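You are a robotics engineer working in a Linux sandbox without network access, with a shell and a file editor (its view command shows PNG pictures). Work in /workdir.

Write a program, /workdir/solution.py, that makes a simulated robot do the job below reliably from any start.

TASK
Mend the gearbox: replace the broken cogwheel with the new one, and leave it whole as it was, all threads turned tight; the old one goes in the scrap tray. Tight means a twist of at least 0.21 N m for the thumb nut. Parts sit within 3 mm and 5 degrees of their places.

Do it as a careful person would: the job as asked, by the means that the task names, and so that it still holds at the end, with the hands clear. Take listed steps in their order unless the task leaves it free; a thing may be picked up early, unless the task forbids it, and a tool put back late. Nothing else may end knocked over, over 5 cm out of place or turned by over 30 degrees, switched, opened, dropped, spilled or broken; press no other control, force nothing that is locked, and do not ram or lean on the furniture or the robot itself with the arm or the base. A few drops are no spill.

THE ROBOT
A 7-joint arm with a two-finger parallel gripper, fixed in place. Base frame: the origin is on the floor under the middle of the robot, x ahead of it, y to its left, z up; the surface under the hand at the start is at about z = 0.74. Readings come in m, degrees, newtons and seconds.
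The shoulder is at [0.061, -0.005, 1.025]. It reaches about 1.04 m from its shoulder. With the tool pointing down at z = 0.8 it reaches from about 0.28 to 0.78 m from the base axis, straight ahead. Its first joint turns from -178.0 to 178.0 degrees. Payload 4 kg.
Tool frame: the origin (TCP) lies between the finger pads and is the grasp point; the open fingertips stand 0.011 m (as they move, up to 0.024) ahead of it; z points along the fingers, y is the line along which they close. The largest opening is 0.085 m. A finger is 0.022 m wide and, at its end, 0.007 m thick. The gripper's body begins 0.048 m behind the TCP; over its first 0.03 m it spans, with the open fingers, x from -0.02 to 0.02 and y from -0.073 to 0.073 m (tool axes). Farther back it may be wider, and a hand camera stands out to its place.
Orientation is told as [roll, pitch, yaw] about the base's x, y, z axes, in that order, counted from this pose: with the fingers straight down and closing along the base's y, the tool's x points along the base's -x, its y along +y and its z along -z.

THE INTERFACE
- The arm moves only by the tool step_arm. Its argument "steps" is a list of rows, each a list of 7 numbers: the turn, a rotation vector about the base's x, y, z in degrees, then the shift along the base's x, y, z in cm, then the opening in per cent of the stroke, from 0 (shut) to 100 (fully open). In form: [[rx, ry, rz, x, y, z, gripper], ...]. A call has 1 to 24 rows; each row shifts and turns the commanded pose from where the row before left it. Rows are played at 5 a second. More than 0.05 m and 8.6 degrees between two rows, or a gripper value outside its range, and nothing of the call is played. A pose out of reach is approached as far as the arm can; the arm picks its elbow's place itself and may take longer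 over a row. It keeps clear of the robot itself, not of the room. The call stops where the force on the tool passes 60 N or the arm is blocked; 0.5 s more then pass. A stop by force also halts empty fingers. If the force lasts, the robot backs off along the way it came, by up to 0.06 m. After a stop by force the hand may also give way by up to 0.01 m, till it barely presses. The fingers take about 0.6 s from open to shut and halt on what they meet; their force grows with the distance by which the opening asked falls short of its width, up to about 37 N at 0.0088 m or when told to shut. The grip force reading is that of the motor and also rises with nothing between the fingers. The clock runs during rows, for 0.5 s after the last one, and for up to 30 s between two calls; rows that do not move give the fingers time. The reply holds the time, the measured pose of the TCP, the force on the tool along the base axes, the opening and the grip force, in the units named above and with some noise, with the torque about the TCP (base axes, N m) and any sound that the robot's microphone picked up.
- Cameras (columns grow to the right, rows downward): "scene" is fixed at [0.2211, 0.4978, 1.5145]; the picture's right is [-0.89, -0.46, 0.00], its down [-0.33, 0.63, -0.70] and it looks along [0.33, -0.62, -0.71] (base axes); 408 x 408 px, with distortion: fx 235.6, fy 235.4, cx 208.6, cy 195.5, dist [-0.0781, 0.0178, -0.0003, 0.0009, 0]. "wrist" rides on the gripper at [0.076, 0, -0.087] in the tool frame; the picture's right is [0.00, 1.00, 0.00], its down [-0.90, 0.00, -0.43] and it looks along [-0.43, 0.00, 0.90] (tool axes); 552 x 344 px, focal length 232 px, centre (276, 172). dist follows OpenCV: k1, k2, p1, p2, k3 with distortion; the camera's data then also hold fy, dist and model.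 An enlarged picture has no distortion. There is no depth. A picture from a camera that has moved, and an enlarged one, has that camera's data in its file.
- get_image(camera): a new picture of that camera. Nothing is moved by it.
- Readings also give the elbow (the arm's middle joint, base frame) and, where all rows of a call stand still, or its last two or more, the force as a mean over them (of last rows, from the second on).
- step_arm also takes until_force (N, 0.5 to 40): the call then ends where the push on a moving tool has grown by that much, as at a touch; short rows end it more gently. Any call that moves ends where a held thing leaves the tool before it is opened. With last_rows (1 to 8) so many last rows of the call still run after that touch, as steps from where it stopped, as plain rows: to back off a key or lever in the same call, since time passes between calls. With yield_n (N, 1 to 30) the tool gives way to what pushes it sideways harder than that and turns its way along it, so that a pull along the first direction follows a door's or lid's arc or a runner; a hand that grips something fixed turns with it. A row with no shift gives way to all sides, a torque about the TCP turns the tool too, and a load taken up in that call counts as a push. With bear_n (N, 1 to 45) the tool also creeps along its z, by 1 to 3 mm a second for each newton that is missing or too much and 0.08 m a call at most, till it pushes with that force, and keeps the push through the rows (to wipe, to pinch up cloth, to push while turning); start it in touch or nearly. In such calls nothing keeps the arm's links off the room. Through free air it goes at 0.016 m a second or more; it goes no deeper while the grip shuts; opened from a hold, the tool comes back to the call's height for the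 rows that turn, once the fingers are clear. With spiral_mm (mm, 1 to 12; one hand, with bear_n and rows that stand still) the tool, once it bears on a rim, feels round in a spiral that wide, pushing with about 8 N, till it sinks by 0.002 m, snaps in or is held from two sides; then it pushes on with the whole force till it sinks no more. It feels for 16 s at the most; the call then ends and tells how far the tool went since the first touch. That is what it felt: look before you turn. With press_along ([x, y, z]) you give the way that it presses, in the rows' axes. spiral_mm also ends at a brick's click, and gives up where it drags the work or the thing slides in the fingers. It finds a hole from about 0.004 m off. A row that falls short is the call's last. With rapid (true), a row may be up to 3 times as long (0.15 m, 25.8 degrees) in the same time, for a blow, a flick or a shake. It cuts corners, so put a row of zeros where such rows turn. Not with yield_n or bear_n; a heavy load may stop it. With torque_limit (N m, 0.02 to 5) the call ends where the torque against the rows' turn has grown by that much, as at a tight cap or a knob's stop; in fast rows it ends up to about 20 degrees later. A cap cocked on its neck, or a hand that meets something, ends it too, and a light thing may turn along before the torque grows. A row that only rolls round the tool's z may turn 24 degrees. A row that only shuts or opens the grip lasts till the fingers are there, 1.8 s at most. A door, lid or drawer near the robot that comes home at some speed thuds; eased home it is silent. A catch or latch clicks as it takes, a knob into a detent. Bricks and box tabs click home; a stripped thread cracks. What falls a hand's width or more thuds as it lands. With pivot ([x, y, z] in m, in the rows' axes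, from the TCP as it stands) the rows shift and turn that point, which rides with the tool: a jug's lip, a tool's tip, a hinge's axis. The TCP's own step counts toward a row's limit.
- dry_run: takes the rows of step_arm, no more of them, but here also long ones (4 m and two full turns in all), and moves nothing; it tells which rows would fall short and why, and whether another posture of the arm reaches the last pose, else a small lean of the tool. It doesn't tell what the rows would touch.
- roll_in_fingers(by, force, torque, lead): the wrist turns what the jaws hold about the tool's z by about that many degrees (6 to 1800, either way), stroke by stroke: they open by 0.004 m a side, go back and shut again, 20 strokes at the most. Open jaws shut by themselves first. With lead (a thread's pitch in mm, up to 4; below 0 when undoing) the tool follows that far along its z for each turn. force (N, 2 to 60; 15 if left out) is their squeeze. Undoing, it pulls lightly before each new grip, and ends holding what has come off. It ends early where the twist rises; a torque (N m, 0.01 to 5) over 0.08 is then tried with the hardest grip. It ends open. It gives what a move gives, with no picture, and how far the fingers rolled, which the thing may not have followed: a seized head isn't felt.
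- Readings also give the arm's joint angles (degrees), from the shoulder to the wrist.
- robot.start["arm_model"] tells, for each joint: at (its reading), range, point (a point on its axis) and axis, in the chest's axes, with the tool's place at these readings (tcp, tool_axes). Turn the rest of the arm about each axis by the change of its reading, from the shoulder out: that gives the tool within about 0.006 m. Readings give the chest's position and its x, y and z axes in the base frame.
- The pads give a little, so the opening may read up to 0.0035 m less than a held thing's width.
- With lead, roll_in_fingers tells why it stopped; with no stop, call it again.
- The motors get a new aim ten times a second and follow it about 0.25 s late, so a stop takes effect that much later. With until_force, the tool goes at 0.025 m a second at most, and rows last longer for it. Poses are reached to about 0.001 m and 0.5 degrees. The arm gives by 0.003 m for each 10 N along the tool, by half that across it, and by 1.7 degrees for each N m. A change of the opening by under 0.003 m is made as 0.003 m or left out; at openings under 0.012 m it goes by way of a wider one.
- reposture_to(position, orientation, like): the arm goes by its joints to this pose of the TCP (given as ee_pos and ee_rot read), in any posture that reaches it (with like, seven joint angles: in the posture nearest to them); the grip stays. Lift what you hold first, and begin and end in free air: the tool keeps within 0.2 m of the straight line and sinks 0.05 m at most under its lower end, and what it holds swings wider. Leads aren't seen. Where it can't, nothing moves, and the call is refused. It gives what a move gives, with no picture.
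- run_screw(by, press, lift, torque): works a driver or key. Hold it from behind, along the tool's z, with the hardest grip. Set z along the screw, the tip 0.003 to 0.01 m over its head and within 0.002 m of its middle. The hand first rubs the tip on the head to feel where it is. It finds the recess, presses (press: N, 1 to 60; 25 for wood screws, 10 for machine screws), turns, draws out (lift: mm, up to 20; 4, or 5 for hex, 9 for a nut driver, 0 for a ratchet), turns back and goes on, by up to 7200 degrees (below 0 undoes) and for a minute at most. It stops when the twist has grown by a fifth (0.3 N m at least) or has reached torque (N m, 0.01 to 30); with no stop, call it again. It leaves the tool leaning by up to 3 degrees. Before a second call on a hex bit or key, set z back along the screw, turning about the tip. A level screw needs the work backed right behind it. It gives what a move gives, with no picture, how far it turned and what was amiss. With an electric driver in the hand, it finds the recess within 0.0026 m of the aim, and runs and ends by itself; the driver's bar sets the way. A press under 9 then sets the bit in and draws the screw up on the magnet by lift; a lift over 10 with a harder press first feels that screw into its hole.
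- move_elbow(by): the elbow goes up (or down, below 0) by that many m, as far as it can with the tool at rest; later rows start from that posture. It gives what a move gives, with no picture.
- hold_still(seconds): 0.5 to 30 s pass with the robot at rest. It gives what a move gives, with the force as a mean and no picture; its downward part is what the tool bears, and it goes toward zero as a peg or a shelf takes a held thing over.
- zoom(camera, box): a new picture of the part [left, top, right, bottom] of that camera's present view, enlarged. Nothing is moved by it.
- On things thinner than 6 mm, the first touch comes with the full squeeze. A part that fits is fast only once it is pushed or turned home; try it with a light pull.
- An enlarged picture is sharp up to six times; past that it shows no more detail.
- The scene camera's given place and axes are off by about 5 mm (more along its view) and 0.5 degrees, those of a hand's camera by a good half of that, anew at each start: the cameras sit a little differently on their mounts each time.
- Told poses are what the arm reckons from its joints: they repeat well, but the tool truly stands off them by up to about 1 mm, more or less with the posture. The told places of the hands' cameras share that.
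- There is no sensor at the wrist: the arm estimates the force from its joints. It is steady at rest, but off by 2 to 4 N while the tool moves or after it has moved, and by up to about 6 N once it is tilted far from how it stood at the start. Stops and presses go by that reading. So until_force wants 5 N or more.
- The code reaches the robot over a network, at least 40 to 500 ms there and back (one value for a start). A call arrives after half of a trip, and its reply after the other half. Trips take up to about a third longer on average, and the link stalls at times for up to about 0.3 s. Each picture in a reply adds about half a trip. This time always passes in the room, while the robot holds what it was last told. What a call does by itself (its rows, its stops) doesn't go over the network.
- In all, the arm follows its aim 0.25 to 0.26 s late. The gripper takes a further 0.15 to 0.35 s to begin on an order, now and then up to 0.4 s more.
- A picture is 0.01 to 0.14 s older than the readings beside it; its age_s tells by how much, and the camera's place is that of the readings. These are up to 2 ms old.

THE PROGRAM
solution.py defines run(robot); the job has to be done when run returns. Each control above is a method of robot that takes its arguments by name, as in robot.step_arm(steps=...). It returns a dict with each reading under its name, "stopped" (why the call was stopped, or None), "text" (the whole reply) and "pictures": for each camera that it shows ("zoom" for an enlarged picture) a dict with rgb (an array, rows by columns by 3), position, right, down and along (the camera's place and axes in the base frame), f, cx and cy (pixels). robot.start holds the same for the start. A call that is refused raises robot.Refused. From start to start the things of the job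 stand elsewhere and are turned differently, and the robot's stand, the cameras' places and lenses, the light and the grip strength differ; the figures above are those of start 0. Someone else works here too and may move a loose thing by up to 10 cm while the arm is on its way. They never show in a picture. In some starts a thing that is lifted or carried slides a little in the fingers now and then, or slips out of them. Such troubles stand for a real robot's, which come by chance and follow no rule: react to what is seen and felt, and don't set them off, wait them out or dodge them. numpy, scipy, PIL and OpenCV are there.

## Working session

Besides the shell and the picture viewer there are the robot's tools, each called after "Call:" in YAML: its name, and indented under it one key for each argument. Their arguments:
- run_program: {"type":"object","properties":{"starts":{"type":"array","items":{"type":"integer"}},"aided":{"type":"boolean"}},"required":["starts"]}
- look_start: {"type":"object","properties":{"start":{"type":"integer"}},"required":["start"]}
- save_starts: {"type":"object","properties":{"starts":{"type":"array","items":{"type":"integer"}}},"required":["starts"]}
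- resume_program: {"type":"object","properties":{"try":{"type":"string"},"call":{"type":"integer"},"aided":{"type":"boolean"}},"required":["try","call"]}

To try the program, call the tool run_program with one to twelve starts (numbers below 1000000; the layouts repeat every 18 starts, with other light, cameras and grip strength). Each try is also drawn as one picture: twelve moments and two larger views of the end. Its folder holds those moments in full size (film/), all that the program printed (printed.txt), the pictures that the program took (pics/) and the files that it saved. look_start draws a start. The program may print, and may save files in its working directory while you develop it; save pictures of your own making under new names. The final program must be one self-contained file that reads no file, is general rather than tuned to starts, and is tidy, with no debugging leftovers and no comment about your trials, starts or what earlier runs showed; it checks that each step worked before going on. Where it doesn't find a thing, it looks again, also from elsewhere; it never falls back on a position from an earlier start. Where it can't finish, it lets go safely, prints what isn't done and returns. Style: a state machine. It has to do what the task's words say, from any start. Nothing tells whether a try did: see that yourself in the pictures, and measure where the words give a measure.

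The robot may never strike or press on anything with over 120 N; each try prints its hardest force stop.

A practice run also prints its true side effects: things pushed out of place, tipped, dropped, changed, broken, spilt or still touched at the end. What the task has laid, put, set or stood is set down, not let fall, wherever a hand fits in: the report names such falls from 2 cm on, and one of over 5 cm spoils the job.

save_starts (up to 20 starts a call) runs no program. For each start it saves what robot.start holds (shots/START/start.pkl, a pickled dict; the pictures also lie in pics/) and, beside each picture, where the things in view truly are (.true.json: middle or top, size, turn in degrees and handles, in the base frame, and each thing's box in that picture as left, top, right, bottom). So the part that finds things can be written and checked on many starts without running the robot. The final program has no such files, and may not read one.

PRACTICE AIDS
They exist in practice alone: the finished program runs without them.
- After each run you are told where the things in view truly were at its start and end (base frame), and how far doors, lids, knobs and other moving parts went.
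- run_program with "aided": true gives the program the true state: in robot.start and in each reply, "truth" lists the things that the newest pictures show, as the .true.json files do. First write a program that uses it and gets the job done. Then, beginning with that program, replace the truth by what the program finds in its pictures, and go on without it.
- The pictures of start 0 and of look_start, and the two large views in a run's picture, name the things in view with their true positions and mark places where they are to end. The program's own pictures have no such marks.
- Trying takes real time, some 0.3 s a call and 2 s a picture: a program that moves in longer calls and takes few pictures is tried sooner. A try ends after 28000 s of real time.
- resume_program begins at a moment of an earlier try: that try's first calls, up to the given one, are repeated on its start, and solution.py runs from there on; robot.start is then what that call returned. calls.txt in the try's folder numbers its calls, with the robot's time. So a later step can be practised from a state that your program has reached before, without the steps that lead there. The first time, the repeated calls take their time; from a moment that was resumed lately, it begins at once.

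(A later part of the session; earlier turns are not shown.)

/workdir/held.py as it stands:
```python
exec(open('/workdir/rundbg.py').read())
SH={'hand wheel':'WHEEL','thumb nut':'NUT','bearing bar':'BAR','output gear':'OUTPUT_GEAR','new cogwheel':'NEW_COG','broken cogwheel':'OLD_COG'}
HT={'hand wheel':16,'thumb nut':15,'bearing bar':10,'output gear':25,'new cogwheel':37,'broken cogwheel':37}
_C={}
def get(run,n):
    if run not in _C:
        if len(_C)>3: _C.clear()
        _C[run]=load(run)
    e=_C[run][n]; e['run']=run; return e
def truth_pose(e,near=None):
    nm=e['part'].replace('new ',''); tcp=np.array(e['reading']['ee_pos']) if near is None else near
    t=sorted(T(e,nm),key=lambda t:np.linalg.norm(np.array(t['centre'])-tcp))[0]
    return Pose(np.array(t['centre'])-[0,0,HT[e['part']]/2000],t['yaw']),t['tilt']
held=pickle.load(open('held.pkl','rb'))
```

```bash
cd /workdir; cat src/f_hand.py src/g_job.py src/debug_tail.py
```

```text
class Dropped(Exception):
    """The part that was held has left the fingers."""


class Stuck(Exception):
    """The job can't go on."""


class Hand:
    """Moves the tool by poses. The yaw is counted on without wrapping, as the wrist can't turn for ever."""

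    def __init__(self, robot):
        self.robot, self.reading = robot, robot.start
        self.opening, self.holding, self.mount = 100.0, None, np.zeros(6)
        model = robot.start['arm_model']
        shoulder, elbow, wrist = (np.array(model['point'][k]) for k in (1, 3, 5))
        self.shoulder = np.array(robot.start['chest position']) + [model['point'][0][0], 0, shoulder[2]]
        self.span = np.linalg.norm(elbow - shoulder) + np.linalg.norm(wrist - elbow) - 0.005
        self.length = np.linalg.norm(model['tcp'] - wrist)
        self.lens = robot.start['pictures']['wrist']
        self.resync(0.0)

    @property
    def tcp(self):
        return np.array(self.reading['ee_pos'])

    @property
    def width(self):
        return self.reading['width']

    @property
    def axes(self):
        return tool_axes(self.yaw, self.tilt)

    def resync(self, about_yaw):
        measured = attitude(self.reading)
        self.aim, self.tilt = self.tcp, tilt_of(-measured[:, 2])
        self.yaw = nearest(heading(-(tilted(self.tilt).T @ measured)[:, 0]), 360, about_yaw)

    def easy_yaw(self, point):
        """The yaw at which the wrist is in the middle of its range."""
        return heading(point - self.shoulder) - 180

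    def lean(self, point, tilt=(0.0, 0.0)):
        """`tilt`, with as much more lean outward as it takes to reach `point`."""
        tilt = np.array(tilt, float)
        for _ in range(3):
            wrist = point + self.length * tilted(tilt) @ UP - self.shoulder
            out = np.linalg.norm(wrist[:2])
            excess = max(out - np.sqrt(max(self.span ** 2 - wrist[2] ** 2, 0)), 0)
            tilt += np.array([wrist[1], -wrist[0]]) / out * np.degrees(min(excess / self.length, 0.3))
        return tilt

    def play(self, rows, yaw=None, **options):
        """Plays rows that end at the pose just noted. Tells whether they all ran."""
        self.reading = self.robot.step_arm(steps=[[float(v) for v in row] for row in rows], **options)
        done = not self.reading['stopped'] and 'out of reach' not in self.reading['text']
        if not done:
            self.resync(self.yaw if yaw is None else yaw)
        if self.holding and self.width < self.holding - 0.006:
            raise Dropped
        return done

    def move(self, point, yaw=None, tilt=(0.0, 0.0), pace=0.045, rest=0, **options):
        """Goes along a straight line, leaning where the reach asks for it. Tells whether it got there."""
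        first = np.r_[self.aim, self.yaw, self.tilt]
        last = np.r_[point, self.yaw if yaw is None else yaw, tilt]
        count = max(1, int(np.ceil(np.linalg.norm(last[:3] - first[:3]) / pace)))
        while True:
            poses = np.linspace(first, last, count + 1)
            for pose in poses[1:]:
                pose[4:] = self.lean(pose[:3], pose[4:])
            frames = Rotation.from_matrix([tool_axes(pose[3], pose[4:]) for pose in poses])
            turns = (frames[1:] * frames[:-1].inv()).as_rotvec(degrees=True)
            if np.linalg.norm(turns, axis=1).max() < 8.4 and abs(last[3] - first[3]) / count < 8.4:
                break
            count += 1
        rows = np.c_[turns, np.diff(poses[:, :3], axis=0) * 100, np.full(count, self.opening)].tolist()
        for start in range(0, count, 20):
            end = min(start + 20, count)
            self.aim, self.yaw, self.tilt = poses[end, :3], poses[end, 3], poses[end, 4:]
            still = [[0] * 6 + [self.opening]] * (rest if end == count else 0)
            if not self.play(rows[start:end] + still, (poses[start, 3] + self.yaw) / 2, **options):
                return False
        return True

    def settle(self, point, yaw=None, tilt=(0.0, 0.0)):
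        """Moves through free air and makes sure that the tool has arrived."""
        for _ in range(3):
            arrived = self.move(point, yaw, tilt, rest=1)
            twist = np.degrees(Rotation.from_matrix(attitude(self.reading) @ self.axes.T).magnitude())
            if arrived and np.linalg.norm(self.tcp - self.aim) < 1.0 * MM and twist < 0.6:
                return True
            self.resync(self.yaw)
        return arrived

    def shift(self, up, **options):
        return self.move(self.aim + up * UP, tilt=self.tilt, **options)

    def travel(self, point, yaw=None, height=TRAVEL):
        """Up to `height`, and across to above `point`."""
        if self.aim[2] < height - 2 * MM:
            self.move(at_height(self.aim, height), tilt=self.tilt)
        if not self.settle(at_height(point, height), yaw):
            raise Stuck('the arm is held up on its way')

    def feel_down(self, z, force=7.0):
        """Goes straight down to z or to a touch. Tells whether it touched."""
        line, yaw, tilt = self.aim, self.yaw, self.tilt
        while True:
            before = self.tcp[2]
            if self.move(at_height(line, z), yaw, tilt, pace=0.005, until_force=force):
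                return False
            if before - self.tcp[2] < 0.7 * MM:
                return True

    def jaws(self, width):
        self.opening = float(np.clip(width / 0.085 * 100, 0, 100))
        if width > 0:
            self.holding = None
        self.play([[0] * 6 + [self.opening]])

    def roll(self, degrees, rise=0.0):
        """Turns about the tool's own axis, anticlockwise as seen from above."""
        count = int(abs(degrees) / 23.5) + 1
        row = [*(-self.axes[:, 2] * degrees / count), 0, 0, rise * 100 / count, self.opening]
        self.yaw, self.aim = self.yaw + degrees, self.aim + rise * UP
        return self.play([row] * count, self.yaw - degrees / 2)

    def tug(self):
        """Pulls lightly on what is held. If it comes along, the hand stays up and True is told."""
        before = self.tcp[2]
        self.shift(3.5 * MM, rest=1)
        if self.tcp[2] - before > 2.0 * MM:
            return True
        self.shift(-3.5 * MM)
        return False

    def look(self, point=None, radius=None):
        """A picture, enlarged to the ball of `radius` round `point` where that is small enough."""
        if point is not None and radius < 0.06:
            q = CAMERA_AXES @ ((point - self.tcp) @ attitude(self.reading) - CAMERA_IN_TOOL - self.mount[:3] * MM)
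            size = np.array(self.lens['rgb'].shape[1::-1])
            half = size / size[1] * np.clip(self.lens['f'] * radius / q[2], size[1] / 12, size[1] / 2 - 1)
            middle = np.clip(size / 2 + self.lens['f'] * q[:2] / q[2], half, size - half)
            reply = self.robot.zoom(camera='wrist', box=[float(v) for v in (*(middle - half), *(middle + half))])
        else:
            reply = self.robot.get_image(camera='wrist')
        return View(next(iter(reply['pictures'].values())), self.reading, self.mount)


@dataclass(eq=False)
class Part:
    """A part of the gearbox. Its measures are in mm."""
    name: str
    shape: Shape
    along: float           # its seat, along the base plate from the middle
    up: float              # its seat, over the table
    entry: float           # the top of its pin or stud, over the seat
    grip: float            # the TCP over its foot
    width: float           # where it is gripped
    mesh: float = 0.0      # how far over the seat its teeth can land on its neighbour's
    lies: Pose = None      # where it was last seen, unless it is in its seat
    seated: bool = True

    def __post_init__(self):
        self.trim = np.zeros(2)


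SURVEY = [(0.5, 0.4), (0.55, 0.2), (0.55, 0.0), (0.55, -0.2)]
SURVEY_AGAIN = [(0.42, 0.52), (0.6, 0.3), (0.62, 0.1), (0.62, -0.1), (0.55, -0.33)]
SURVEY_HEIGHT = TABLE + 0.31
CARRY = TABLE + 0.097      # the foot of a carried part clears the gearbox here
TRAY_FLOOR = 4 * MM
PITCH = 1.25 * MM
SWING = 150.0              # the wrist's stroke to either side of its middle
TWISTS = (0.3, 0.26, 0.23)
NUDGES = [(0, 0), (0, 0), (1.2, 0), (-1.2, 0), (0, 1.2), (0, -1.2)]
TRIES = 8


class Job:
    """The state machine: each state is a method that returns the next one."""

    def __init__(self, robot):
        self.robot, self.hand = robot, Hand(robot)
        wheel = Part('hand wheel', WHEEL, -52.2, 70, 10, 24.5, 43)
        nuts = [Part('thumb nut', NUT, along, 66, 8, 26, 27.5) for along in (-115, 115)]
        bar = Part('bearing bar', BAR, 0, 56, 24, 25.3, 32)
        gear = Part('output gear', OUTPUT_GEAR, 61.2, 30, 34, 36.8, 21, mesh=11)
        self.old = Part('broken cogwheel', OLD_COG, 8.4, 18, 46, 50.3, 21, mesh=10)
        self.new = replace(self.old, name='new cogwheel', shape=NEW_COG, seated=False)
        self.new.trim = self.old.trim
        self.parts = [wheel, *nuts, bar, gear, self.old, self.new]
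        self.moves = ([(part, self.park) for part in (wheel, *nuts, bar, gear)] + [(self.old, self.scrap)]
                      + [(part, self.insert) for part in (self.new, gear, bar, *nuts, wheel)])
        self.part = self.deliver = self.hold = self.gearbox = self.tray = self.bench = self.views = None
        self.spots, self.blocked, self.leads, self.tries = {}, [], None, 0

    def run(self):
        state = self.survey
        while state:
            try:
                state = state()
            except Dropped:
                state = self.recover
            except (Stuck, self.robot.Refused) as why:
                state = self.give_up(why)

    # Finding the way round the bench

    def overview(self, places):
        views = []
        for x, y in places:
            self.hand.travel([x, y], -90.0, SURVEY_HEIGHT)
            views.append(self.hand.look())
        return views

    def survey(self):
        try:
            self.hand.reading = self.robot.reposture_to(position=[*SURVEY[0], SURVEY_HEIGHT], orientation=[0, 0, -90],
                                                        like=[38, 30, 0, 65, 0, 85, 50])
            self.hand.resync(-90.0)
        except self.robot.Refused:
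            pass
        self.views = self.overview(SURVEY)
        self.bench = Bench(self.views)
        return self.calibrate

    def sighted(self, shape):
        """Sightings of a shape in the survey, and then in new pictures from elsewhere."""
        yield from sightings(self.views, shape, self.bench.white)[:3]
        yield from sightings(self.overview(SURVEY_AGAIN), shape, self.bench.white)[:3]

    def calibrate(self):
        """Looks at the gearbox from three sides, for its exact pose and for the camera's seat on the hand."""
        hand = self.hand
        for guess in self.sighted(PLATE):
            middle = nearest(guess.yaw, 90, hand.easy_yaw(guess.at))
            views = []
            for yaw in (middle + 90, middle, middle - 90):
                hand.travel(guess.at, yaw, TABLE + 0.18)
                views.append(hand.look())
            results = []
            for flip in (0, 180):
                yaws = guess.yaw + flip + np.arange(-5, 5.1, 1.0)
                a, b = (candidates(view, WHOLE_GEARBOX, guess.at, 0.04, yaws, 2 * MM)[0] for view in views[::2])
                mount = hand.mount + np.r_[(b.at - a.at) / 2 @ views[0].tool / MM, 0, 0, 0]
                pose = fit(views, WHOLE_GEARBOX, Pose((a.at + b.at) / 2, (a.yaw + b.yaw) / 2), [20, 20, 0, 0, 0, 5],
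                           mount, (4, 3, 2, 1.5, 1, 1))
                dark = max(colour_share(view, WHEEL, Pose(pose.point(-52.2, 70)), self.bench.white) for view in views)
                results.append((pose.score * (dark > 0.5), pose, mount))
                for view in views:
                    view.seat(hand.mount)
            score, pose, mount = max(results, key=lambda result: result[0])
            if score > 0.65:
                self.gearbox, hand.mount = pose, mount
                return self.plan
        raise Stuck('the gearbox was not found')

    def plan(self):
        """Notes where the tray and the new cogwheel are, and shares out the bare table among the parts."""
        for view in self.views:
            view.seat(self.hand.mount)
        self.tray, self.new.lies = (next(self.sighted(shape), None) for shape in (TRAY, NEW_COG))
        if self.tray is None or self.new.lies is None:
            raise Stuck('the scrap tray or the new cogwheel was not found')
        for part in sorted(self.parts[:5], key=lambda part: -part.shape.radius):
            self.spots[part] = self.free_spot(part)
        return self.next_move

    def obstacles(self, but):
        things = [(self.gearbox.point(-95), self.gearbox.point(95), 0.062), (self.tray.at, self.tray.at, 0.08)]
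        things += [(at, at, 0.04) for at in self.blocked]
        for part in self.parts:
            pose = self.spots.get(part) if part.seated else part.lies
            if pose and part is not but:
                half = 114 if part.shape is BAR else 0
                things.append((pose.point(-half), pose.point(half), part.shape.radius - half * MM))
        return things

    def free_spot(self, part):
        """A place on the table with room for the part and the open hand, near the gearbox and in easy reach."""
        bench, room = self.bench, self.bench.room(self.obstacles(part))
        out = np.linalg.norm(bench.points - self.hand.shoulder[:2], axis=2)
        cost = (0.1 * np.linalg.norm(bench.points - self.seat(part).at[:2], axis=2)
                + 2 * np.maximum(out - (self.hand.span - 0.06), 0) + 2 * np.maximum(0.4 - out, 0))
        best = (-np.inf, None)
        for turned in (0, -20, 20, -40, 40, -60, 60, 90) if part.shape is BAR else (0,):
            yaw = self.gearbox.yaw + turned
            margin = room - max(0.042, part.shape.radius * (part.shape is not BAR) + 0.01)
            if part.shape is BAR:
                for along in np.linspace(-0.125, 0.125, 11):
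                    margin = np.minimum(margin, bench.value(room, bench.points + along * spin(yaw)[:2, 0]) - 0.025)
            merit = np.minimum(margin, 0.03) - cost - abs(turned) * 5e-5
            index = np.unravel_index(np.argmax(merit), merit.shape)
            if merit[index] > best[0] and margin[index] > -0.008:
                best = merit[index], Pose([*bench.points[index], TABLE], yaw)
        if best[1] is None:
            raise Stuck(f'there is no room on the table for the {part.name}')
        return best[1]

    def seat(self, part):
        return Pose(self.gearbox.point(part.along + part.trim[0], part.up, part.trim[1]), self.gearbox.yaw)

    def work_yaw(self):
        """The fingers close across the gearbox."""
        return nearest(self.gearbox.yaw, 180, self.hand.easy_yaw(self.gearbox.at))

    def gearbox_stands(self, view):
        """Checks that the gearbox is where it was; if not, finds it anew."""
        pose = fit([view], PLATE.edges, self.gearbox, [3, 3, 0, 0, 0, 1])
        if pose.score > 0.25 and np.linalg.norm(pose.at - self.gearbox.at) < 3 * MM:
< truncated lines 316-389 >
... at) > 0.02 for at in twins)][:2]

    def search(self):
        if self.leads is None:
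            self.again(None)
            self.leads = self.possible_places()
        lead = next(self.leads, None)
        if lead is None:
            raise Stuck(f'the {self.part.name} was not found')
        self.part.lies, self.part.seated = lead, False
        return self.approach

    def grasp(self):
        """Comes down to just over the part, looks again, feels the rest of the way and closes."""
        part, hand = self.part, self.hand
        pose = self.seat(part) if part.seated else part.lies
        yaw, tip = self.grasp_yaw(pose), tip_ahead(part.width * MM)
        tilt = hand.lean(pose.at + (part.grip + (part.entry + 3 if part.seated else 10)) * MM * UP)
        pinch = tip - 6 * MM
        tcp = ((part.grip + 0.2 * np.linalg.norm(tilt)) * MM - pinch) * UP + pinch * tilted(tilt) @ UP
        over = max(part.shape.height, part.entry * MM * part.seated) + tip + 5 * MM
        hand.settle(pose.at + at_height(tcp, over), yaw, tilt)
        seen = self.see(pose, 0.008)
        if seen is None:
            hand.shift(0.04)
            return self.again(self.approach if part.seated else self.search)
        self.leads = None
        if part.seated:
            part.trim[:] = ((seen.at - self.gearbox.point(part.along)) @ self.gearbox.axes)[:2] / MM
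        else:
            part.lies = seen
        hand.settle(seen.at + at_height(tcp, over), self.grasp_yaw(seen), tilt)
        if not hand.feel_down(seen.at[2] + tcp[2]):
            hand.jaws(0)
            if abs(hand.width - part.width * MM) < 3 * MM:
                hand.holding = hand.width
                self.hold = (seen.at - hand.tcp) @ hand.axes, hand.axes.T @ seen.axes
                return (self.unscrew if part.shape is NUT else self.pull) if part.seated else self.lift
            hand.jaws((part.width + 20) * MM)
        hand.shift(0.04)
        return self.again(self.approach)

    def unscrew(self):
        hand = self.hand
        end, top = hand.easy_yaw(hand.aim) + SWING, hand.aim[2] + self.part.entry * MM
        for _ in range(16):
            stroke = end - hand.yaw
            hand.roll(stroke, min(PITCH * stroke / 360, top - hand.aim[2]))
            if hand.tug():
                return self.pull
            hand.jaws(0.036)
            hand.roll(-2 * SWING)
            self.close_on_nut()
        raise Stuck('a thumb nut does not come off')

    def close_on_nut(self):
        self.hand.jaws(0)
        self.hand.holding = self.part.width * MM

    def pull(self):
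        """Draws the part straight up off its pin, stub or stud."""
        part, hand = self.part, self.hand
        part.seated, part.lies = False, self.seat(part)
        if not hand.move(at_height(hand.aim, part.lies.at[2] + (part.grip + part.entry + 12) * MM), tilt=hand.tilt,
                         pace=0.005):
            part.seated = True
            hand.move(at_height(hand.aim, part.lies.at[2] + part.grip * MM), tilt=hand.tilt, until_force=8)
            hand.jaws((part.width + 20) * MM)
            return self.again(self.approach)
        return self.lift

    def lift(self):
        self.hand.move(at_height(self.hand.aim, max(self.hand.aim[2], CARRY + self.part.grip * MM)), tilt=self.hand.tilt,
                       pace=0.025)
        return self.deliver

    def recover(self):
        """The part has slipped out: it is looked for below the hand."""
        self.part.lies, self.part.seated = Pose(at_height(self.hand.tcp, TABLE), self.gearbox.yaw), False
        self.hand.jaws(0.085)
        self.leads = None
        return self.search

    # Carrying a part and putting it down

    @property
    def foot(self):
        return self.hand.tcp + attitude(self.hand.reading) @ self.hold[0]

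    def check_hold(self):
        """Measures how the part sits in the fingers. Tells whether it could be made out."""
        shape, hand = self.part.shape, self.hand
        view = hand.look(self.foot + 0.6 * shape.height * UP, shape.radius + 0.012)
        pinch = tip_ahead(hand.width) - 6 * MM
        for swivel in (0, 10, -10, 20, -20, 30, -30):
            pivot = turn([0, swivel, 0])
            origin, axes = pinch * UP + pivot @ (self.hold[0] - pinch * UP), pivot @ self.hold[1]
            pose = locate(view.within(view.tcp + view.tool @ origin, view.tool @ axes), shape, np.zeros(3), 0.012,
                          self.bench.white, 0.0, loose=4.0)
            if pose:
                self.hold = origin + axes @ pose.at, axes @ pose.axes
                return True
        return False

    def pose_for(self, foot, yaw, part_yaw=None, top=None):
        """The tool's place, yaw and tilt that hold the part level with its foot at `foot`."""
        offset, axes = self.hold
        if part_yaw is not None:
            yaw += nearest(part_yaw - heading((tool_axes(yaw, (0, 0)) @ axes)[:, 0]), 180, 0)
        tilt = -tilt_of(tool_axes(yaw, (0, 0)) @ axes[:, 2])
        if np.linalg.norm(tilt) < 1.0:
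            tilt = np.zeros(2)
        for _ in range(2):
            tilt = self.hand.lean(at_height(foot, foot[2] if top is None else top) - tool_axes(yaw, tilt) @ offset, tilt)
        return foot - tool_axes(yaw, tilt) @ offset, yaw, tilt

    def carry(self, point, yaw):
        self.hand.travel(point, yaw, CARRY - (self.hand.axes @ self.hold[0])[2])

    def lower_onto(self, place, yaw, part_yaw=None):
        """Feels the part down onto a surface. Tells whether it met nothing else on the way."""
        over = place + 0.043 * UP
        self.hand.settle(*self.pose_for(over, yaw, part_yaw))
        skew = np.sin(np.radians(np.linalg.norm(tilt_of(self.hand.axes @ self.hold[1][:, 2]))))
        touched = self.hand.feel_down(self.hand.aim[2] - 0.052, 6.0)
        return touched and self.foot[2] - place[2] < 0.007 + skew * self.part.shape.radius

    def let_go(self):
        hand = self.hand
        hand.jaws((self.part.width + 16) * MM)
        hand.move(at_height(hand.aim, max(hand.aim[2] + 0.03, TABLE + 0.11)), tilt=hand.tilt, rest=1)

    def set_down(self):
        """Stands the part on a free spot of the table."""
        part = self.part
        while True:
            spot = self.spots.get(part) or self.free_spot(part)
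            yaw = self.grasp_yaw(spot)
            self.carry(spot.at, yaw)
            self.check_hold()
            if self.lower_onto(spot.at, yaw):
                break
            self.again(None)
            self.blocked.append(spot.at)
            self.spots.pop(part, None)
        part.lies = Pose(at_height(self.foot, TABLE), heading((self.hand.axes @ self.hold[1])[:, 0]))
        self.let_go()

    def park(self):
        self.set_down()
        seen = self.see(self.part.lies, 0.018)
        if seen is None:
            return self.search
        self.part.lies = seen
        return self.finish_move

    def regrip(self):
        self.spots.pop(self.part, None)
        self.set_down()
        return self.again(self.approach)

    def finish_move(self):
        self.moves.pop(0)
        return self.next_move

    def find_tray(self):
        """Looks at the tray from its side, so that the hand doesn't hide it."""
        def leads():
            yield self.tray
            yield from sightings([self.hand.look()], TRAY, self.bench.white)[:1]
            yield from sightings(self.overview(SURVEY[::-1]), TRAY, self.bench.white)[:2]

        for lead in leads():
            yaw = self.hand.easy_yaw(lead.at)
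            side = np.sign((self.gearbox.at - lead.at) @ spin(yaw)[:, 1])
            self.hand.travel(lead.at + spin(yaw) @ [0.04, 0.11 * side, 0], yaw, CARRY + self.old.grip * MM)
            view = self.hand.look()
            tray = locate(view, TRAY, lead.at, 0.035, self.bench.white)
            if tray:
                self.tray = tray
                return view
        raise Stuck('the scrap tray was not found')

    def in_tray(self, view):
        pose = locate(view, OLD_COG, self.tray.at + TRAY_FLOOR * UP, 0.03, self.bench.white)
        self.old.lies = pose or self.old.lies
        return pose is not None

    def scrap(self):
        self.find_tray()
        yaw = self.hand.yaw
        floor = self.tray.at + TRAY_FLOOR * UP
        self.check_hold()
        self.carry(floor, yaw)
        if not self.lower_onto(floor, yaw):
            return self.again(self.scrap)
        self.part.lies = Pose(at_height(self.foot, TABLE))
        self.let_go()
        return self.finish_move if self.in_tray(self.find_tray()) else self.again(self.approach)

    # Fitting a part

    def insert(self):
        """Holds the part over its pin or stud, looks how it is held, and feels it down."""
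        part, hand = self.part, self.hand
        self.carry(self.seat(part).at, self.work_yaw())
        if not self.gearbox_stands(hand.look()):
            return self.again(self.insert)
        seat = self.seat(part)
        over = seat.at + (part.entry + 5) * MM * UP
        for nudge in NUDGES:
            if not self.check_hold() or not self.hold_is_fit():
                return self.regrip
            hand.settle(*self.pose_for(over + seat.axes @ [*nudge, 0] * MM, self.work_yaw(),
                                       seat.yaw if part.shape is BAR else None))
            gap = self.sink(seat)
            if part.shape is NUT and gap < part.entry + 0.8:
                return self.screw
            if part.shape is WHEEL and gap < 4:
                return self.press
            if gap < 1.8:
                return self.release
            hand.move(hand.aim + (over[2] - self.foot[2]) * UP, tilt=hand.tilt, pace=0.01, rest=1)
        return self.regrip

    def hold_is_fit(self):
        offset, axes = self.hold
        skew = np.degrees(np.arccos(min(1.0, -axes[2, 2])))
        aside, out = (2.5, 3) if self.part.shape is NUT else (7, 5)
        return skew < 5 and abs(offset[0]) < aside * MM and abs(offset[2] / MM - self.part.grip) < out

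    def sink(self, seat):
        """Feels the part down, turning it by thirds of a tooth where teeth meet. Tells how many mm it stays short."""
        part, hand = self.part, self.hand
        line = hand.aim
        for _ in range(6):
            hand.feel_down(hand.tcp[2] - (self.foot[2] - seat.at[2]) - 0.006, 8.0)
            gap = (self.foot[2] - seat.at[2]) / MM
            if not 1.8 <= gap < part.mesh + 2.5 or not part.mesh:
                break
            hand.move(at_height(line, hand.tcp[2] + 2.5 * MM), tilt=hand.tilt)
            axis = hand.aim + hand.axes @ self.hold[0]
            step = spin(0.3 * part.shape.period)
            line = axis + step @ (hand.aim - axis)
            hand.move(line, hand.yaw + 0.3 * part.shape.period, (step @ [*hand.tilt, 0])[:2])
        return gap

    def screw(self):
        """Starts the nut on its thread, tries it with a tug, and runs it down."""
        part, hand = self.part, self.hand
        seat = self.seat(part)
        middle, tilt = hand.easy_yaw(seat.at), hand.lean(seat.at + (part.grip + part.entry + 2) * MM * UP)
        height = hand.tcp[2]
        for push in (1.5, 2.5, 3.5):
            hand.move(at_height(hand.aim, height + 2 * MM), tilt=hand.tilt)
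            hand.roll(middle + SWING - hand.yaw)
            hand.move(at_height(hand.aim, height - push * MM), tilt=hand.tilt)
            hand.roll(-2 * SWING, -PITCH * 2 * SWING / 360)
            hand.shift(push * MM)
            if not hand.tug():
                break
        else:
            hand.shift(0.01)
            return self.regrip
        part.seated, part.lies = True, None
        home = seat.at + (part.grip + 1.5) * MM * UP + 0.018 * (tilted(tilt) @ UP - UP)
        left = part.entry * MM - PITCH * 2 * SWING / 360
        while left > 0:
            hand.jaws(0.036)
            hand.roll(middle + SWING - hand.yaw)
            hand.settle(home + left * UP, tilt=tilt)
            self.close_on_nut()
            drop = min(left, PITCH * 2 * SWING / 360)
            hand.roll(-drop / PITCH * 360, -drop)
            left -= drop
        hand.jaws(0.036)
        hand.roll(middle - hand.yaw)
        hand.settle(home, tilt=tilt)
        return self.tighten

    def tighten(self):
        hand = self.hand
        for twist in TWISTS:
            place, yaw, tilt = hand.aim, hand.yaw, hand.tilt
            hand.reading = self.robot.roll_in_fingers(by=360, force=37, torque=twist, lead=PITCH / MM)
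            tight = 'rose to the torque' in hand.reading['text']
            hand.resync(yaw)
            hand.jaws(0.04)
            if tight:
                return self.release
            hand.move(place, yaw, tilt)
        raise Stuck('a thumb nut does not get tight')

    def press(self):
        """Pushes the hand wheel onto its stub until it snaps and stands a tug."""
        hand = self.hand
        height = hand.tcp[2]
        for push in (13, 17, 21):
            hand.move(at_height(hand.aim, height - push * MM), tilt=hand.tilt, pace=0.003, rest=1)
            hand.move(at_height(hand.aim, hand.tcp[2]), tilt=hand.tilt, rest=1)
            if not hand.tug():
                return self.release
        hand.shift(0.02)
        return self.regrip

    def release(self):
        """Lets go of the fitted part and looks whether it sits in its place."""
        part = self.part
        part.seated, part.lies = True, None
        self.let_go()
        self.hand.travel(self.seat(part).at, self.work_yaw())
        seat = self.seat(part)
        seen = self.see(seat, 0.006)
        if seen and np.linalg.norm(seen.at - seat.at) < 2 * MM:
            return self.finish_move
        return self.search

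    # The end

    def inspect(self):
        """A last look at the tray and at the gearbox."""
        if not self.in_tray(self.find_tray()):
            self.moves.append((self.old, self.scrap))
            return self.next_move
        self.hand.opening = 100.0
        self.hand.travel(self.gearbox.at, nearest(self.work_yaw() + 90, 180, self.hand.yaw), TABLE + 0.18)
        whole = fit([self.hand.look()], WHOLE_GEARBOX, self.gearbox, [3, 3, 0, 0, 0, 1]).score > 0.55
        print('The gearbox is mended.' if whole else 'All parts are fitted, but the gearbox does not look whole.')
        return self.withdraw

    def give_up(self, why):
        print(f'Not finished: {why}.')
        for part, deliver in self.moves:
            print(f'Not done: {deliver.__name__} the {part.name}.')
        try:
            if self.hand.holding and not self.part.seated:
                self.tries = 0
                self.set_down()
            self.hand.jaws(max(self.hand.width, 0.06))
            self.withdraw()
        except (Dropped, Stuck, self.robot.Refused):
            print('The hand could not be withdrawn.')

    def withdraw(self):
        self.hand.travel([0.45, 0.0], height=TABLE + 0.26)


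def run(robot):
    Job(robot).run()cat: src/debug_tail.py: No such file or directory
```

```bash
cd /workdir; sed -n 158,245p src/g_job.py; cat debug_tail.py; cat exp_drop.py
```

```text
        """The fingers close across the gearbox."""
        return nearest(self.gearbox.yaw, 180, self.hand.easy_yaw(self.gearbox.at))

    def gearbox_stands(self, view):
        """Checks that the gearbox is where it was; if not, finds it anew."""
        pose = fit([view], PLATE.edges, self.gearbox, [3, 3, 0, 0, 0, 1])
        if pose.score > 0.25 and np.linalg.norm(pose.at - self.gearbox.at) < 3 * MM:
            return True
        for _ in range(2):
            across = nearest(self.gearbox.yaw + 90, 180, self.hand.easy_yaw(self.gearbox.at))
            self.hand.travel(self.gearbox.at + 0.04 * spin(across)[:, 0], across, TABLE + 0.24)
            view = self.hand.look()
            for guess in sightings([view], PLATE, self.bench.white)[:1]:
                pose = locate(view, PLATE, guess.at, 0.015, self.bench.white, guess.yaw) or guess
                pose.yaw = nearest(pose.yaw, 180, self.gearbox.yaw)
                if np.linalg.norm(pose.at - self.gearbox.at) > 1.5 * MM or abs(pose.yaw - self.gearbox.yaw) > 0.7:
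                    self.gearbox = pose
        return False

    # Taking a part

    def next_move(self):
        if not self.moves:
            return self.inspect
        self.part, self.deliver = self.moves[0]
        self.leads, self.tries = None, 0
        return self.approach

    def again(self, state):
        self.tries += 1
        if self.tries > TRIES:
            raise Stuck(f'too many tries with the {self.part.name}')
        return state

    def grasp_yaw(self, pose):
        """The yaw for taking the part: the fingers need room, and a hand that leans has to close across its lean."""
        part, easy = self.part, self.hand.easy_yaw(pose.at)
        if part.seated:
            return self.work_yaw()
        if part.shape is BAR:
            return nearest(pose.yaw + self.work_yaw() - self.gearbox.yaw, 360, easy)
        if np.linalg.norm(self.hand.lean(pose.at + 0.06 * UP)) > 3:
            return easy
        room = self.bench.room(self.obstacles(part))
        yaws = [nearest(self.work_yaw() + turned, 180, easy) for turned in (0, 45, -45, 90)]
        sides = np.array([-1, 1])[:, None] * (part.width / 2 + 16) * MM
        return max(yaws, key=lambda yaw: min(0.015, *self.bench.value(room, pose.at + sides * spin(yaw)[:, 1])))

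    def see(self, pose, radius, enlarged=True):
        """The part's exact pose if it is still within `radius` of `pose`."""
        shape = self.part.shape
        view = self.hand.look(pose.at + 0.6 * shape.height * UP, shape.radius + 0.014) if enlarged else self.hand.look()
        return locate(view, shape, pose.at, radius, self.bench.white, pose.yaw)

    def approach(self):
        part, hand = self.part, self.hand
        pose = self.seat(part) if part.seated else part.lies
        hand.opening = (part.width + 20) / 85 * 100
        hand.travel(pose.at, self.grasp_yaw(pose))
        if part.seated:
            return self.grasp if self.gearbox_stands(hand.look()) else self.again(self.approach)
        seen = self.see(pose, 0.018)
        if seen is None:
            return self.search
        part.lies = seen
        return self.grasp

    def possible_places(self):
        """Where a missing part may be: near its last place first, and then all over the table."""
        part, hand, white = self.part, self.hand, self.bench.white
        last = part.lies.at if part.lies else self.seat(part).at
        twins = [other.lies.at for other in self.parts if other.shape is part.shape and other is not part and other.lies]
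        near = [(np.clip(last[0], 0.45, 0.65), last[1] + dy) for dy in (0.0, -0.1)]
        for places in (near[:1], near[1:], SURVEY, SURVEY_AGAIN):
            views = []
            for place in places:
                hand.opening = 100.0
                hand.travel(place, -90.0, TABLE + 0.24)
                views.append(hand.look())
            found = sightings(views, part.shape, white)
            yield from [pose for pose in found if all(np.linalg.norm(pose.at - at) > 0.02 for at in twins)][:2]

    def search(self):
        if self.leads is None:
            self.again(None)
            self.leads = self.possible_places()
        lead = next(self.leads, None)
        if lead is None:


import pickle as _pk, time as _time, traceback as _tb
_LOG=open('log.txt','w'); _PICS=[]
def _log(*a): print(*a,file=_LOG,flush=True)
def _r(x,k=1): return np.round(np.asarray(x,float),k).tolist()
def _extra(r):
    std=('t:','ee_','wrist_f','ft_','width','gripper_f','joint','elbow','chest','taken','mean force')
    return [l[:90].replace('the force on the tool changed by as much as was asked; the commanded pose now lies','TOUCH')[:90] for l in r['text'].split('\n') if not l.startswith(std)] or ''
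class _Spy:
    def __init__(s,r): s._r=r; s.n=0; s.truth=r.start.get('truth'); s.job=None
    def __getattr__(s,k):
        f=getattr(s._r,k)
        if k in ('start','Refused'): return f
        def g(**kw):
            s.n+=1; r=f(**kw)
            if r.get('pictures'):
                s.truth=r.get('truth'); h=s.job.hand
                _PICS.append(dict(n=s.n,kind=k,reading={q:h.reading[q] for q in ('ee_pos','ee_rot','width','t')},mount=h.mount.copy(),truth=s.truth,hold=s.job.hold,part=s.job.part and s.job.part.name,state=getattr(s.job,'_st',''),white=s.job.bench and s.job.bench.white))
                p=s.job.part
                _log('    #%d %s'%(s.n,k),[(t['centre'],t['yaw'],t['tilt']) for t in s.truth or [] if p and 'centre' in t and t['name']==p.name.replace('new ','')])
            else:
                h=s.job.hand
                _log('    #%d %s'%(s.n,len(kw['steps']) if k=='step_arm' else k),r['t'],r['ee_pos'],'e',_r((np.array(r['ee_pos'])-h.aim)*1000),r['ee_rot'],'F',_r(r['wrist_force'],0),'w',r['width'],r['gripper_force'],'j',_r([r['joint angles'][i] for i in (2,3,6)],0),_extra(r))
            return r
        return g
_locate=locate
def locate(view,shape,near,radius,white,yaw=None,loose=0.0):
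    p=_locate(view,replace(shape,least=0.0),near,radius,white,yaw,loose)
    _log('      locate',p and (_r(p.at,4),'d',_r((p.at-near)*1000),'yaw',round(p.yaw,1),'tilt',_r(p.tilt),'s',round(p.score,2)))
    return p if p and p.score>shape.least else None
_sightings=sightings
def sightings(*a,**k):
    r=_sightings(*a,**k); _log('      sightings',[(_r(p.at,3),round(float(p.score),2)) for p in r[:4]]); return r
def _wrap(name):
    f=getattr(Job,name)
    def g(self,*a):
        self._st=name; _log('==',name,self.part and self.part.name,self.hand.reading['t'],'call',self.robot.n,*a); r=f(self,*a)
        if name=='calibrate': _log('   gearbox',_r(self.gearbox.at,4),round(self.gearbox.yaw,2),round(self.gearbox.score,2),'mount',_r(self.hand.mount,2))
        if name=='plan': _log('   spots',[(p.name,_r(s.at[:2],3),round(s.yaw)) for p,s in self.spots.items()])
        return r
    g.__name__=name; setattr(Job,name,g)
for _n in 'survey calibrate plan approach search grasp unscrew pull lift recover park regrip scrap insert screw tighten press release inspect give_up'.split(): _wrap(_n)
_ch=Job.check_hold
def _check(self):
    r=_ch(self); _log('      hold',r,_r(self.hold[0]*1000),_r(np.degrees(self.hold[1][:2,2]))); return r
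Job.check_hold=_check
def run(robot):
    spy=_Spy(robot); job=spy.job=Job(spy)
    try: job.run()
    finally: _pk.dump(_PICS,open('pics.pkl','wb'))


_lift=Job.lift; _count={}; _DROPS=[]
_HT={'hand wheel':16,'thumb nut':15,'bearing bar':10,'output gear':25,'new cogwheel':37,'broken cogwheel':37}
def _exp_lift(self):
    nxt=_lift(self); part,hand=self.part,self.hand
    rng=self.__dict__.setdefault('_rng',np.random.default_rng(int(abs(self.gearbox.at[0]*1e7))%100000))
    k=_count.get(part,0); _count[part]=k+1
    if k>=4:
        if part is self.new: raise Stuck('end of experiment')
        return nxt
    seat=self.seat(part); self.carry(seat.at,self.work_yaw())
    mode=rng.choice(['pin','near','move'],p=[0.3,0.3,0.4])
    a=rng.uniform(0,360); d=spin(a)[:,0]
    if mode=='move':
        d=spin(self.gearbox.yaw+rng.choice([90,-90])+rng.uniform(-50,50))[:,0]; j=rng.integers(0,2); v=rng.uniform(1.0,4.0)
        hand.settle(*self.pose_for(at_height(seat.at,CARRY),self.work_yaw()))
        hand.holding=None; hand.opening=100.0
        rows=[[0]*6+[100]]*0+[[0,0,0,d[0]*v,d[1]*v,0,100]]*3
        hand.aim=hand.aim+d*v*3/100; hand.play(rows); r=v
    else:
        r=rng.uniform(0,3) if mode=='pin' else rng.uniform(3,45)
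        hand.settle(*self.pose_for(at_height(seat.at+d*r*MM,CARRY),self.work_yaw())); hand.jaws(0.085)
    last=at_height(hand.aim,TABLE+0.03); easy=hand.easy_yaw(last); ns=[]; truth=None; nm=part.name.replace('new ','')
    hand.opening=100.0
    for t in (135,45,-45,-135)[::1 if hand.yaw>easy else -1]:
        hand.travel(last-0.04*spin(easy+t)[:,0],easy+t,TABLE+0.16); self._st='drop'
        hand.look(); ns.append(self.robot.n)
        others=[o.lies.at if o.lies else self.seat(o).at for o in self.parts if o.shape is part.shape and o is not part]
        ts=[q for q in self.robot.truth if q['name']==nm and 'centre' in q and all(np.linalg.norm(np.array(q['centre'][:2])-o[:2])>0.012 for o in others)]
        if ts: truth=ts[0]
    loc=truth and _r((np.array(truth['centre'])-self.gearbox.at)@self.gearbox.axes*1000,0)
    _log('DROP',part.name,mode,round(r,1),'->',loc,truth and truth['tilt'],truth and truth.get('foot_top_z'))
    _DROPS.append(dict(part=part.name,mode=mode,r=r,ns=ns,last=last,truth=truth,loc=loc,gearbox=(self.gearbox.at,self.gearbox.yaw),seated=[p.seated for p in self.parts])); _pk.dump(_DROPS,open('drops.pkl','wb'))
    part.seated=False; self.tries=0
    if truth and truth['tilt']<=4:
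        part.lies=Pose(np.array(truth['centre'])-[0,0,_HT[part.name]/2000],truth['yaw'])
        return self.approach
    part.lies=Pose(np.array(truth['centre'])) if truth else Pose([0.2,0.6,TABLE]); self.spots.pop(part,None)
    if part is self.new: raise Stuck('end of experiment')
    return self.finish_move
_exp_lift.__name__='lift'; Job.lift=_exp_lift
def _skip(self):
    if self.part is self.new: raise Stuck('end of experiment')
    self.part.seated=False; self.part.lies=self.part.lies or Pose([0.2,0.6,TABLE])
    return self.finish_move
Job.search=_skip
_again=Job.again
def _ag(self,state):
    self.tries+=1
    return state if self.tries<3 else self.search
Job.again=_ag
def _gu(self,why): print(why)
Job.give_up=_gu
```

```bash
cd /workdir; cat t16.py drops.py dbg.py rundbg.py brief.py; nproc; free -g; ls runs | head -80
```

```text
exec(open('/workdir/drops.py').read())
import sys
from multiprocessing import Pool
cv2.setNumThreads(1)
def one(i):
    d=DR[i]; vs=dviews(d); shape=globals()[SH[d['part']]]; white=get(d['run'],d['ns'][0])['white']; c=np.array(d['truth']['centre'])
    off=np.linalg.norm((c-d['last'])[:2])
    if off>0.125: return None
    t0=time.time(); F=fallen(vs,shape,d['last'],0.13,white); dt=time.time()-t0
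    def err(p): return np.linalg.norm(p.point(0,shape.height*500)-c)*1000, p.slope-d['truth']['tilt']
    good=[k for k,p in enumerate(F) if err(p)[0]<3.5 and abs(err(p)[1])<6]
    s=f"{i} {d['part']} {d['truth']['tilt']} off{off*1000:.0f} {dt:.0f}s rank {good[:1]} "
    if good[:1]==[0]: s+=f"e{err(F[0])[0]:.1f}/{err(F[0])[1]:.0f} s{F[0].score:.2f} ev{(F[0].score-0.4)*F[0].count:.0f}"
    rest=[p for k,p in enumerate(F) if k not in good][:1]
    s+=''.join(f" | bad e{err(p)[0]:.0f} sl{p.slope:.0f} s{p.score:.2f} ev{(p.score-0.4)*p.count:.0f}" for p in rest)
    return s
if __name__=='__main__':
    idx=[i for i,d in enumerate(DR) if len(sys.argv)<2 or any(a in d['part'] or a==str(i) for a in sys.argv[1:])]
    with Pool(2) as P: R=P.map(one,idx,4)
    for i,r in sorted(zip(idx,R),key=lambda q:DR[q[0]]['part']):
        if r: print(r)
exec(open('/workdir/held.py').read())
import os
DR=[]
for run in sorted(os.listdir('/workdir/runs')):
    if os.path.exists(f'/workdir/runs/{run}/drops.pkl') and run[:3]=='020':
        for d in pickle.load(open(f'/workdir/runs/{run}/drops.pkl','rb')):
            d['run']=run
            if d['truth'] and d['truth']['centre'][2]>0.7: DR.append(d)
def dviews(d): return [V(get(d['run'],n)) for n in d['ns']]
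def crop(v,c,half,size=200):
    px=v.project(np.array(c)); h=half/v.pixel_size(np.array(c)); k=size/2/h
    M=np.array([[k,0,size/2-k*px[0]],[0,k,size/2-k*px[1]]])
    return M
import json,glob,pickle,time
for f in sorted(glob.glob('/workdir/src/[a-e]_*.py')): exec(open(f).read())
from sheet import *
def T(e,n): return [t for t in e['truth'] if t['name']==n and 'centre' in t]
def filepic(path,width=0.04,wrist=None):
    d=json.load(open(path+'.json')); d['rgb']=cv2.imread(path+'.png')[:,:,::-1].copy()
    w=json.load(open(wrist+'.json')) if wrist else d
    Rc=np.array([w['right'],w['down'],w['along']]); T=np.array([[0,1,0],[-0.9028,0,-0.430],[-0.430,0,0.9028]])
    R=Rc.T@T; rd=dict(ee_rot=Rotation.from_matrix(R@DOWN).as_euler('xyz',degrees=True),ee_pos=np.array(w['position'])-R@[0.0763,0,-0.0865],width=width)
    return d,rd
def draw(v,pairs,t='',k=1):
    im=(v.rgb[:,:,::-1]*255).astype(np.uint8).copy(); m=cv2.morphologyEx(v.clear,cv2.MORPH_GRADIENT,np.ones((2,2),np.uint8))>0; im[m]=(255,0,255)
    if k!=1: im=cv2.resize(im,None,fx=k,fy=k,interpolation=cv2.INTER_CUBIC)
    for e,p in pairs:
        P,N,sh=v.showing(e,p)
        for q in v.project(P[sh]):
            if abs(q).max()<2000: cv2.circle(im,tuple(np.rint(((q+.5)*k-.5)*16).astype(int)),12,(0,255,0) ,-1,cv2.LINE_AA,4)
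    cv2.putText(im,t,(4,14),0,0.5,(0,255,255),1); return im
def flat(v,c,z,half,n=250,yaw=0):
    g=np.arange(-n,n+1)*half/n; X,Y=np.meshgrid(g,g); return v.read(v.rgb,v.project(np.dstack([X,Y,0*X])@spin(yaw).T+[c[0],c[1],z]),cv2.INTER_CUBIC)
def resid(v,e,p,reach=1.2):
    t=v.trace(e,p,reach*MM)
    if t is None: return np.zeros((0,3))
    i,f,a,w,sz=t; P,N,_=v.showing(e,p); q=v.project(P[i]); g=np.sum((v.project(P[i]+N[i]*MM)-q)*a,1)
    near=np.sum((v.eye-P[i])*N[i],1)>0
    return np.c_[np.sum((f-q)*a,1)/g,w,near]
def rep(name,rs):
    r=np.vstack(rs); s=name
    for k in (0,1):
        q=r[(r[:,2]==k)]
        if len(q): g=q[q[:,1]>0.5]; s+=f"  {'near' if k else 'far'}: n={len(q)} seen={len(g)/len(q):.2f} "+(str(np.percentile(g[:,0],[20,50,80]).round(2)) if len(g) else '')
    print(s)
exec(open('/workdir/dbg.py').read())
def load(run):
    L=pickle.load(open(f'/workdir/runs/{run}/pics.pkl','rb'))
    fs=sorted(f[:-4] for f in glob.glob(f'/workdir/runs/{run}/pics/*.png') if '/000_' not in f)
    out=[]
    for e,f in zip(L,fs):
        d=json.load(open(f+'.json')); d['rgb']=cv2.imread(f+'.png')[:,:,::-1].copy()
        e['pic']=d; e['file']=f; out.append(e)
    assert len(L)==len(fs),(len(L),len(fs))
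    return {e['n']:e for e in out}
def V(e,mount=None): return View(e['pic'],e['reading'],e['mount'] if mount is None else mount)
import sys,re
def brief(run,full=False):
    L=open(f'/workdir/runs/{run}/log.txt').read().split('\n'); out=[]; seen={}
    for l in L:
        if l.startswith('=='):
            w=l.split(); st=w[1]; i=w.index('call'); part=' '.join(w[2:i-1]); out.append([st,part,w[i-1],w[i+1],' '.join(w[i+2:]),[]])
        elif out and l.strip():
            t=l.strip()
            if t.startswith('locate'):
                m=re.search(r"'s', ([\d.]+)",t); out[-1][5].append('s'+m.group(1) if m else 'sNone')
            elif t.startswith('hold'): out[-1][5].append(t.replace('hold ','H').replace(' ',''))
            elif t.startswith('gearbox'): out[-1][5].append(t)
            elif t.startswith('sightings'): out[-1][5].append(t.replace(' ',''))
            elif t.startswith('#'):
                for k in ('left the tool','thud','crack','out of reach','blocked','passed','Refused','fingers rolled'):
                    if k in t: out[-1][5].append(t.split()[0]+':'+(k if k!='fingers rolled' else re.search(r"rolled: ([-\d.]+)",t).group(0)+('' if 'rose to the torque' in t else ' NOTIGHT')))
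    return out
if __name__=='__main__':
    full='-f' in sys.argv
    for run in [a for a in sys.argv[1:] if a[0]!='-']:
        o=brief(run.replace('runs/','')); print('#####',run,o[-1][2],'s',o[-1][3],'calls')
        odd=0
        for k,(st,part,t,c,x,ev) in enumerate(o):
            low=[e for e in ev if re.fullmatch(r's(None|0\.[0-6]\d?|0\.0)',e)]
            holds=[e for e in ev if e.startswith('H')]
            big=[h for h in holds if 'False' in h or max(abs(float(v)) for v in re.findall(r'-?\d+\.\d',h)[:2]+re.findall(r'-?\d+\.\d',h)[3:])>3]
            flag=st in('search','recover','regrip','give_up','calibrate') or (low and st not in('scrap','inspect')) or len(holds)>1 or big or any(e[0]=='#' and ('rolled' not in e or 'NOT' in e) for e in ev) or (k and o[k-1][0]==st) or (st=='approach' and k and o[k-1][0]=='grasp')
            if flag or full: print(' ',st,part,t,'#'+c,x,' '.join(ev)[:260])
2
               total        used        free      shared  buff/cache   available
Mem:               3           0           3           0           0           3
Swap:              0           0           0
002_start0
003_start0
004_start0
005_start0
006_start0
007_start0
008_start0
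009_start0
010_start0
011_start0
012_start0
013_start0
014_start1
014_start10
014_start15
014_start3
014_start5
014_start7
015_start1
015_start10
015_start14
015_start15
015_start16
015_start3
015_start5
015_start7
016_start100
016_start101
016_start102
016_start103
016_start104
016_start105
016_start106
016_start107
017_start0
017_start11
017_start17
017_start3
018_start0
019_start1
019_start10
019_start100
019_start12
019_start17
019_start2
019_start4
019_start5
019_start6
019_start7
019_start8
019_start9
020_start18
020_start19
020_start24
020_start25
020_start27
020_start30
020_start31
020_start32
```

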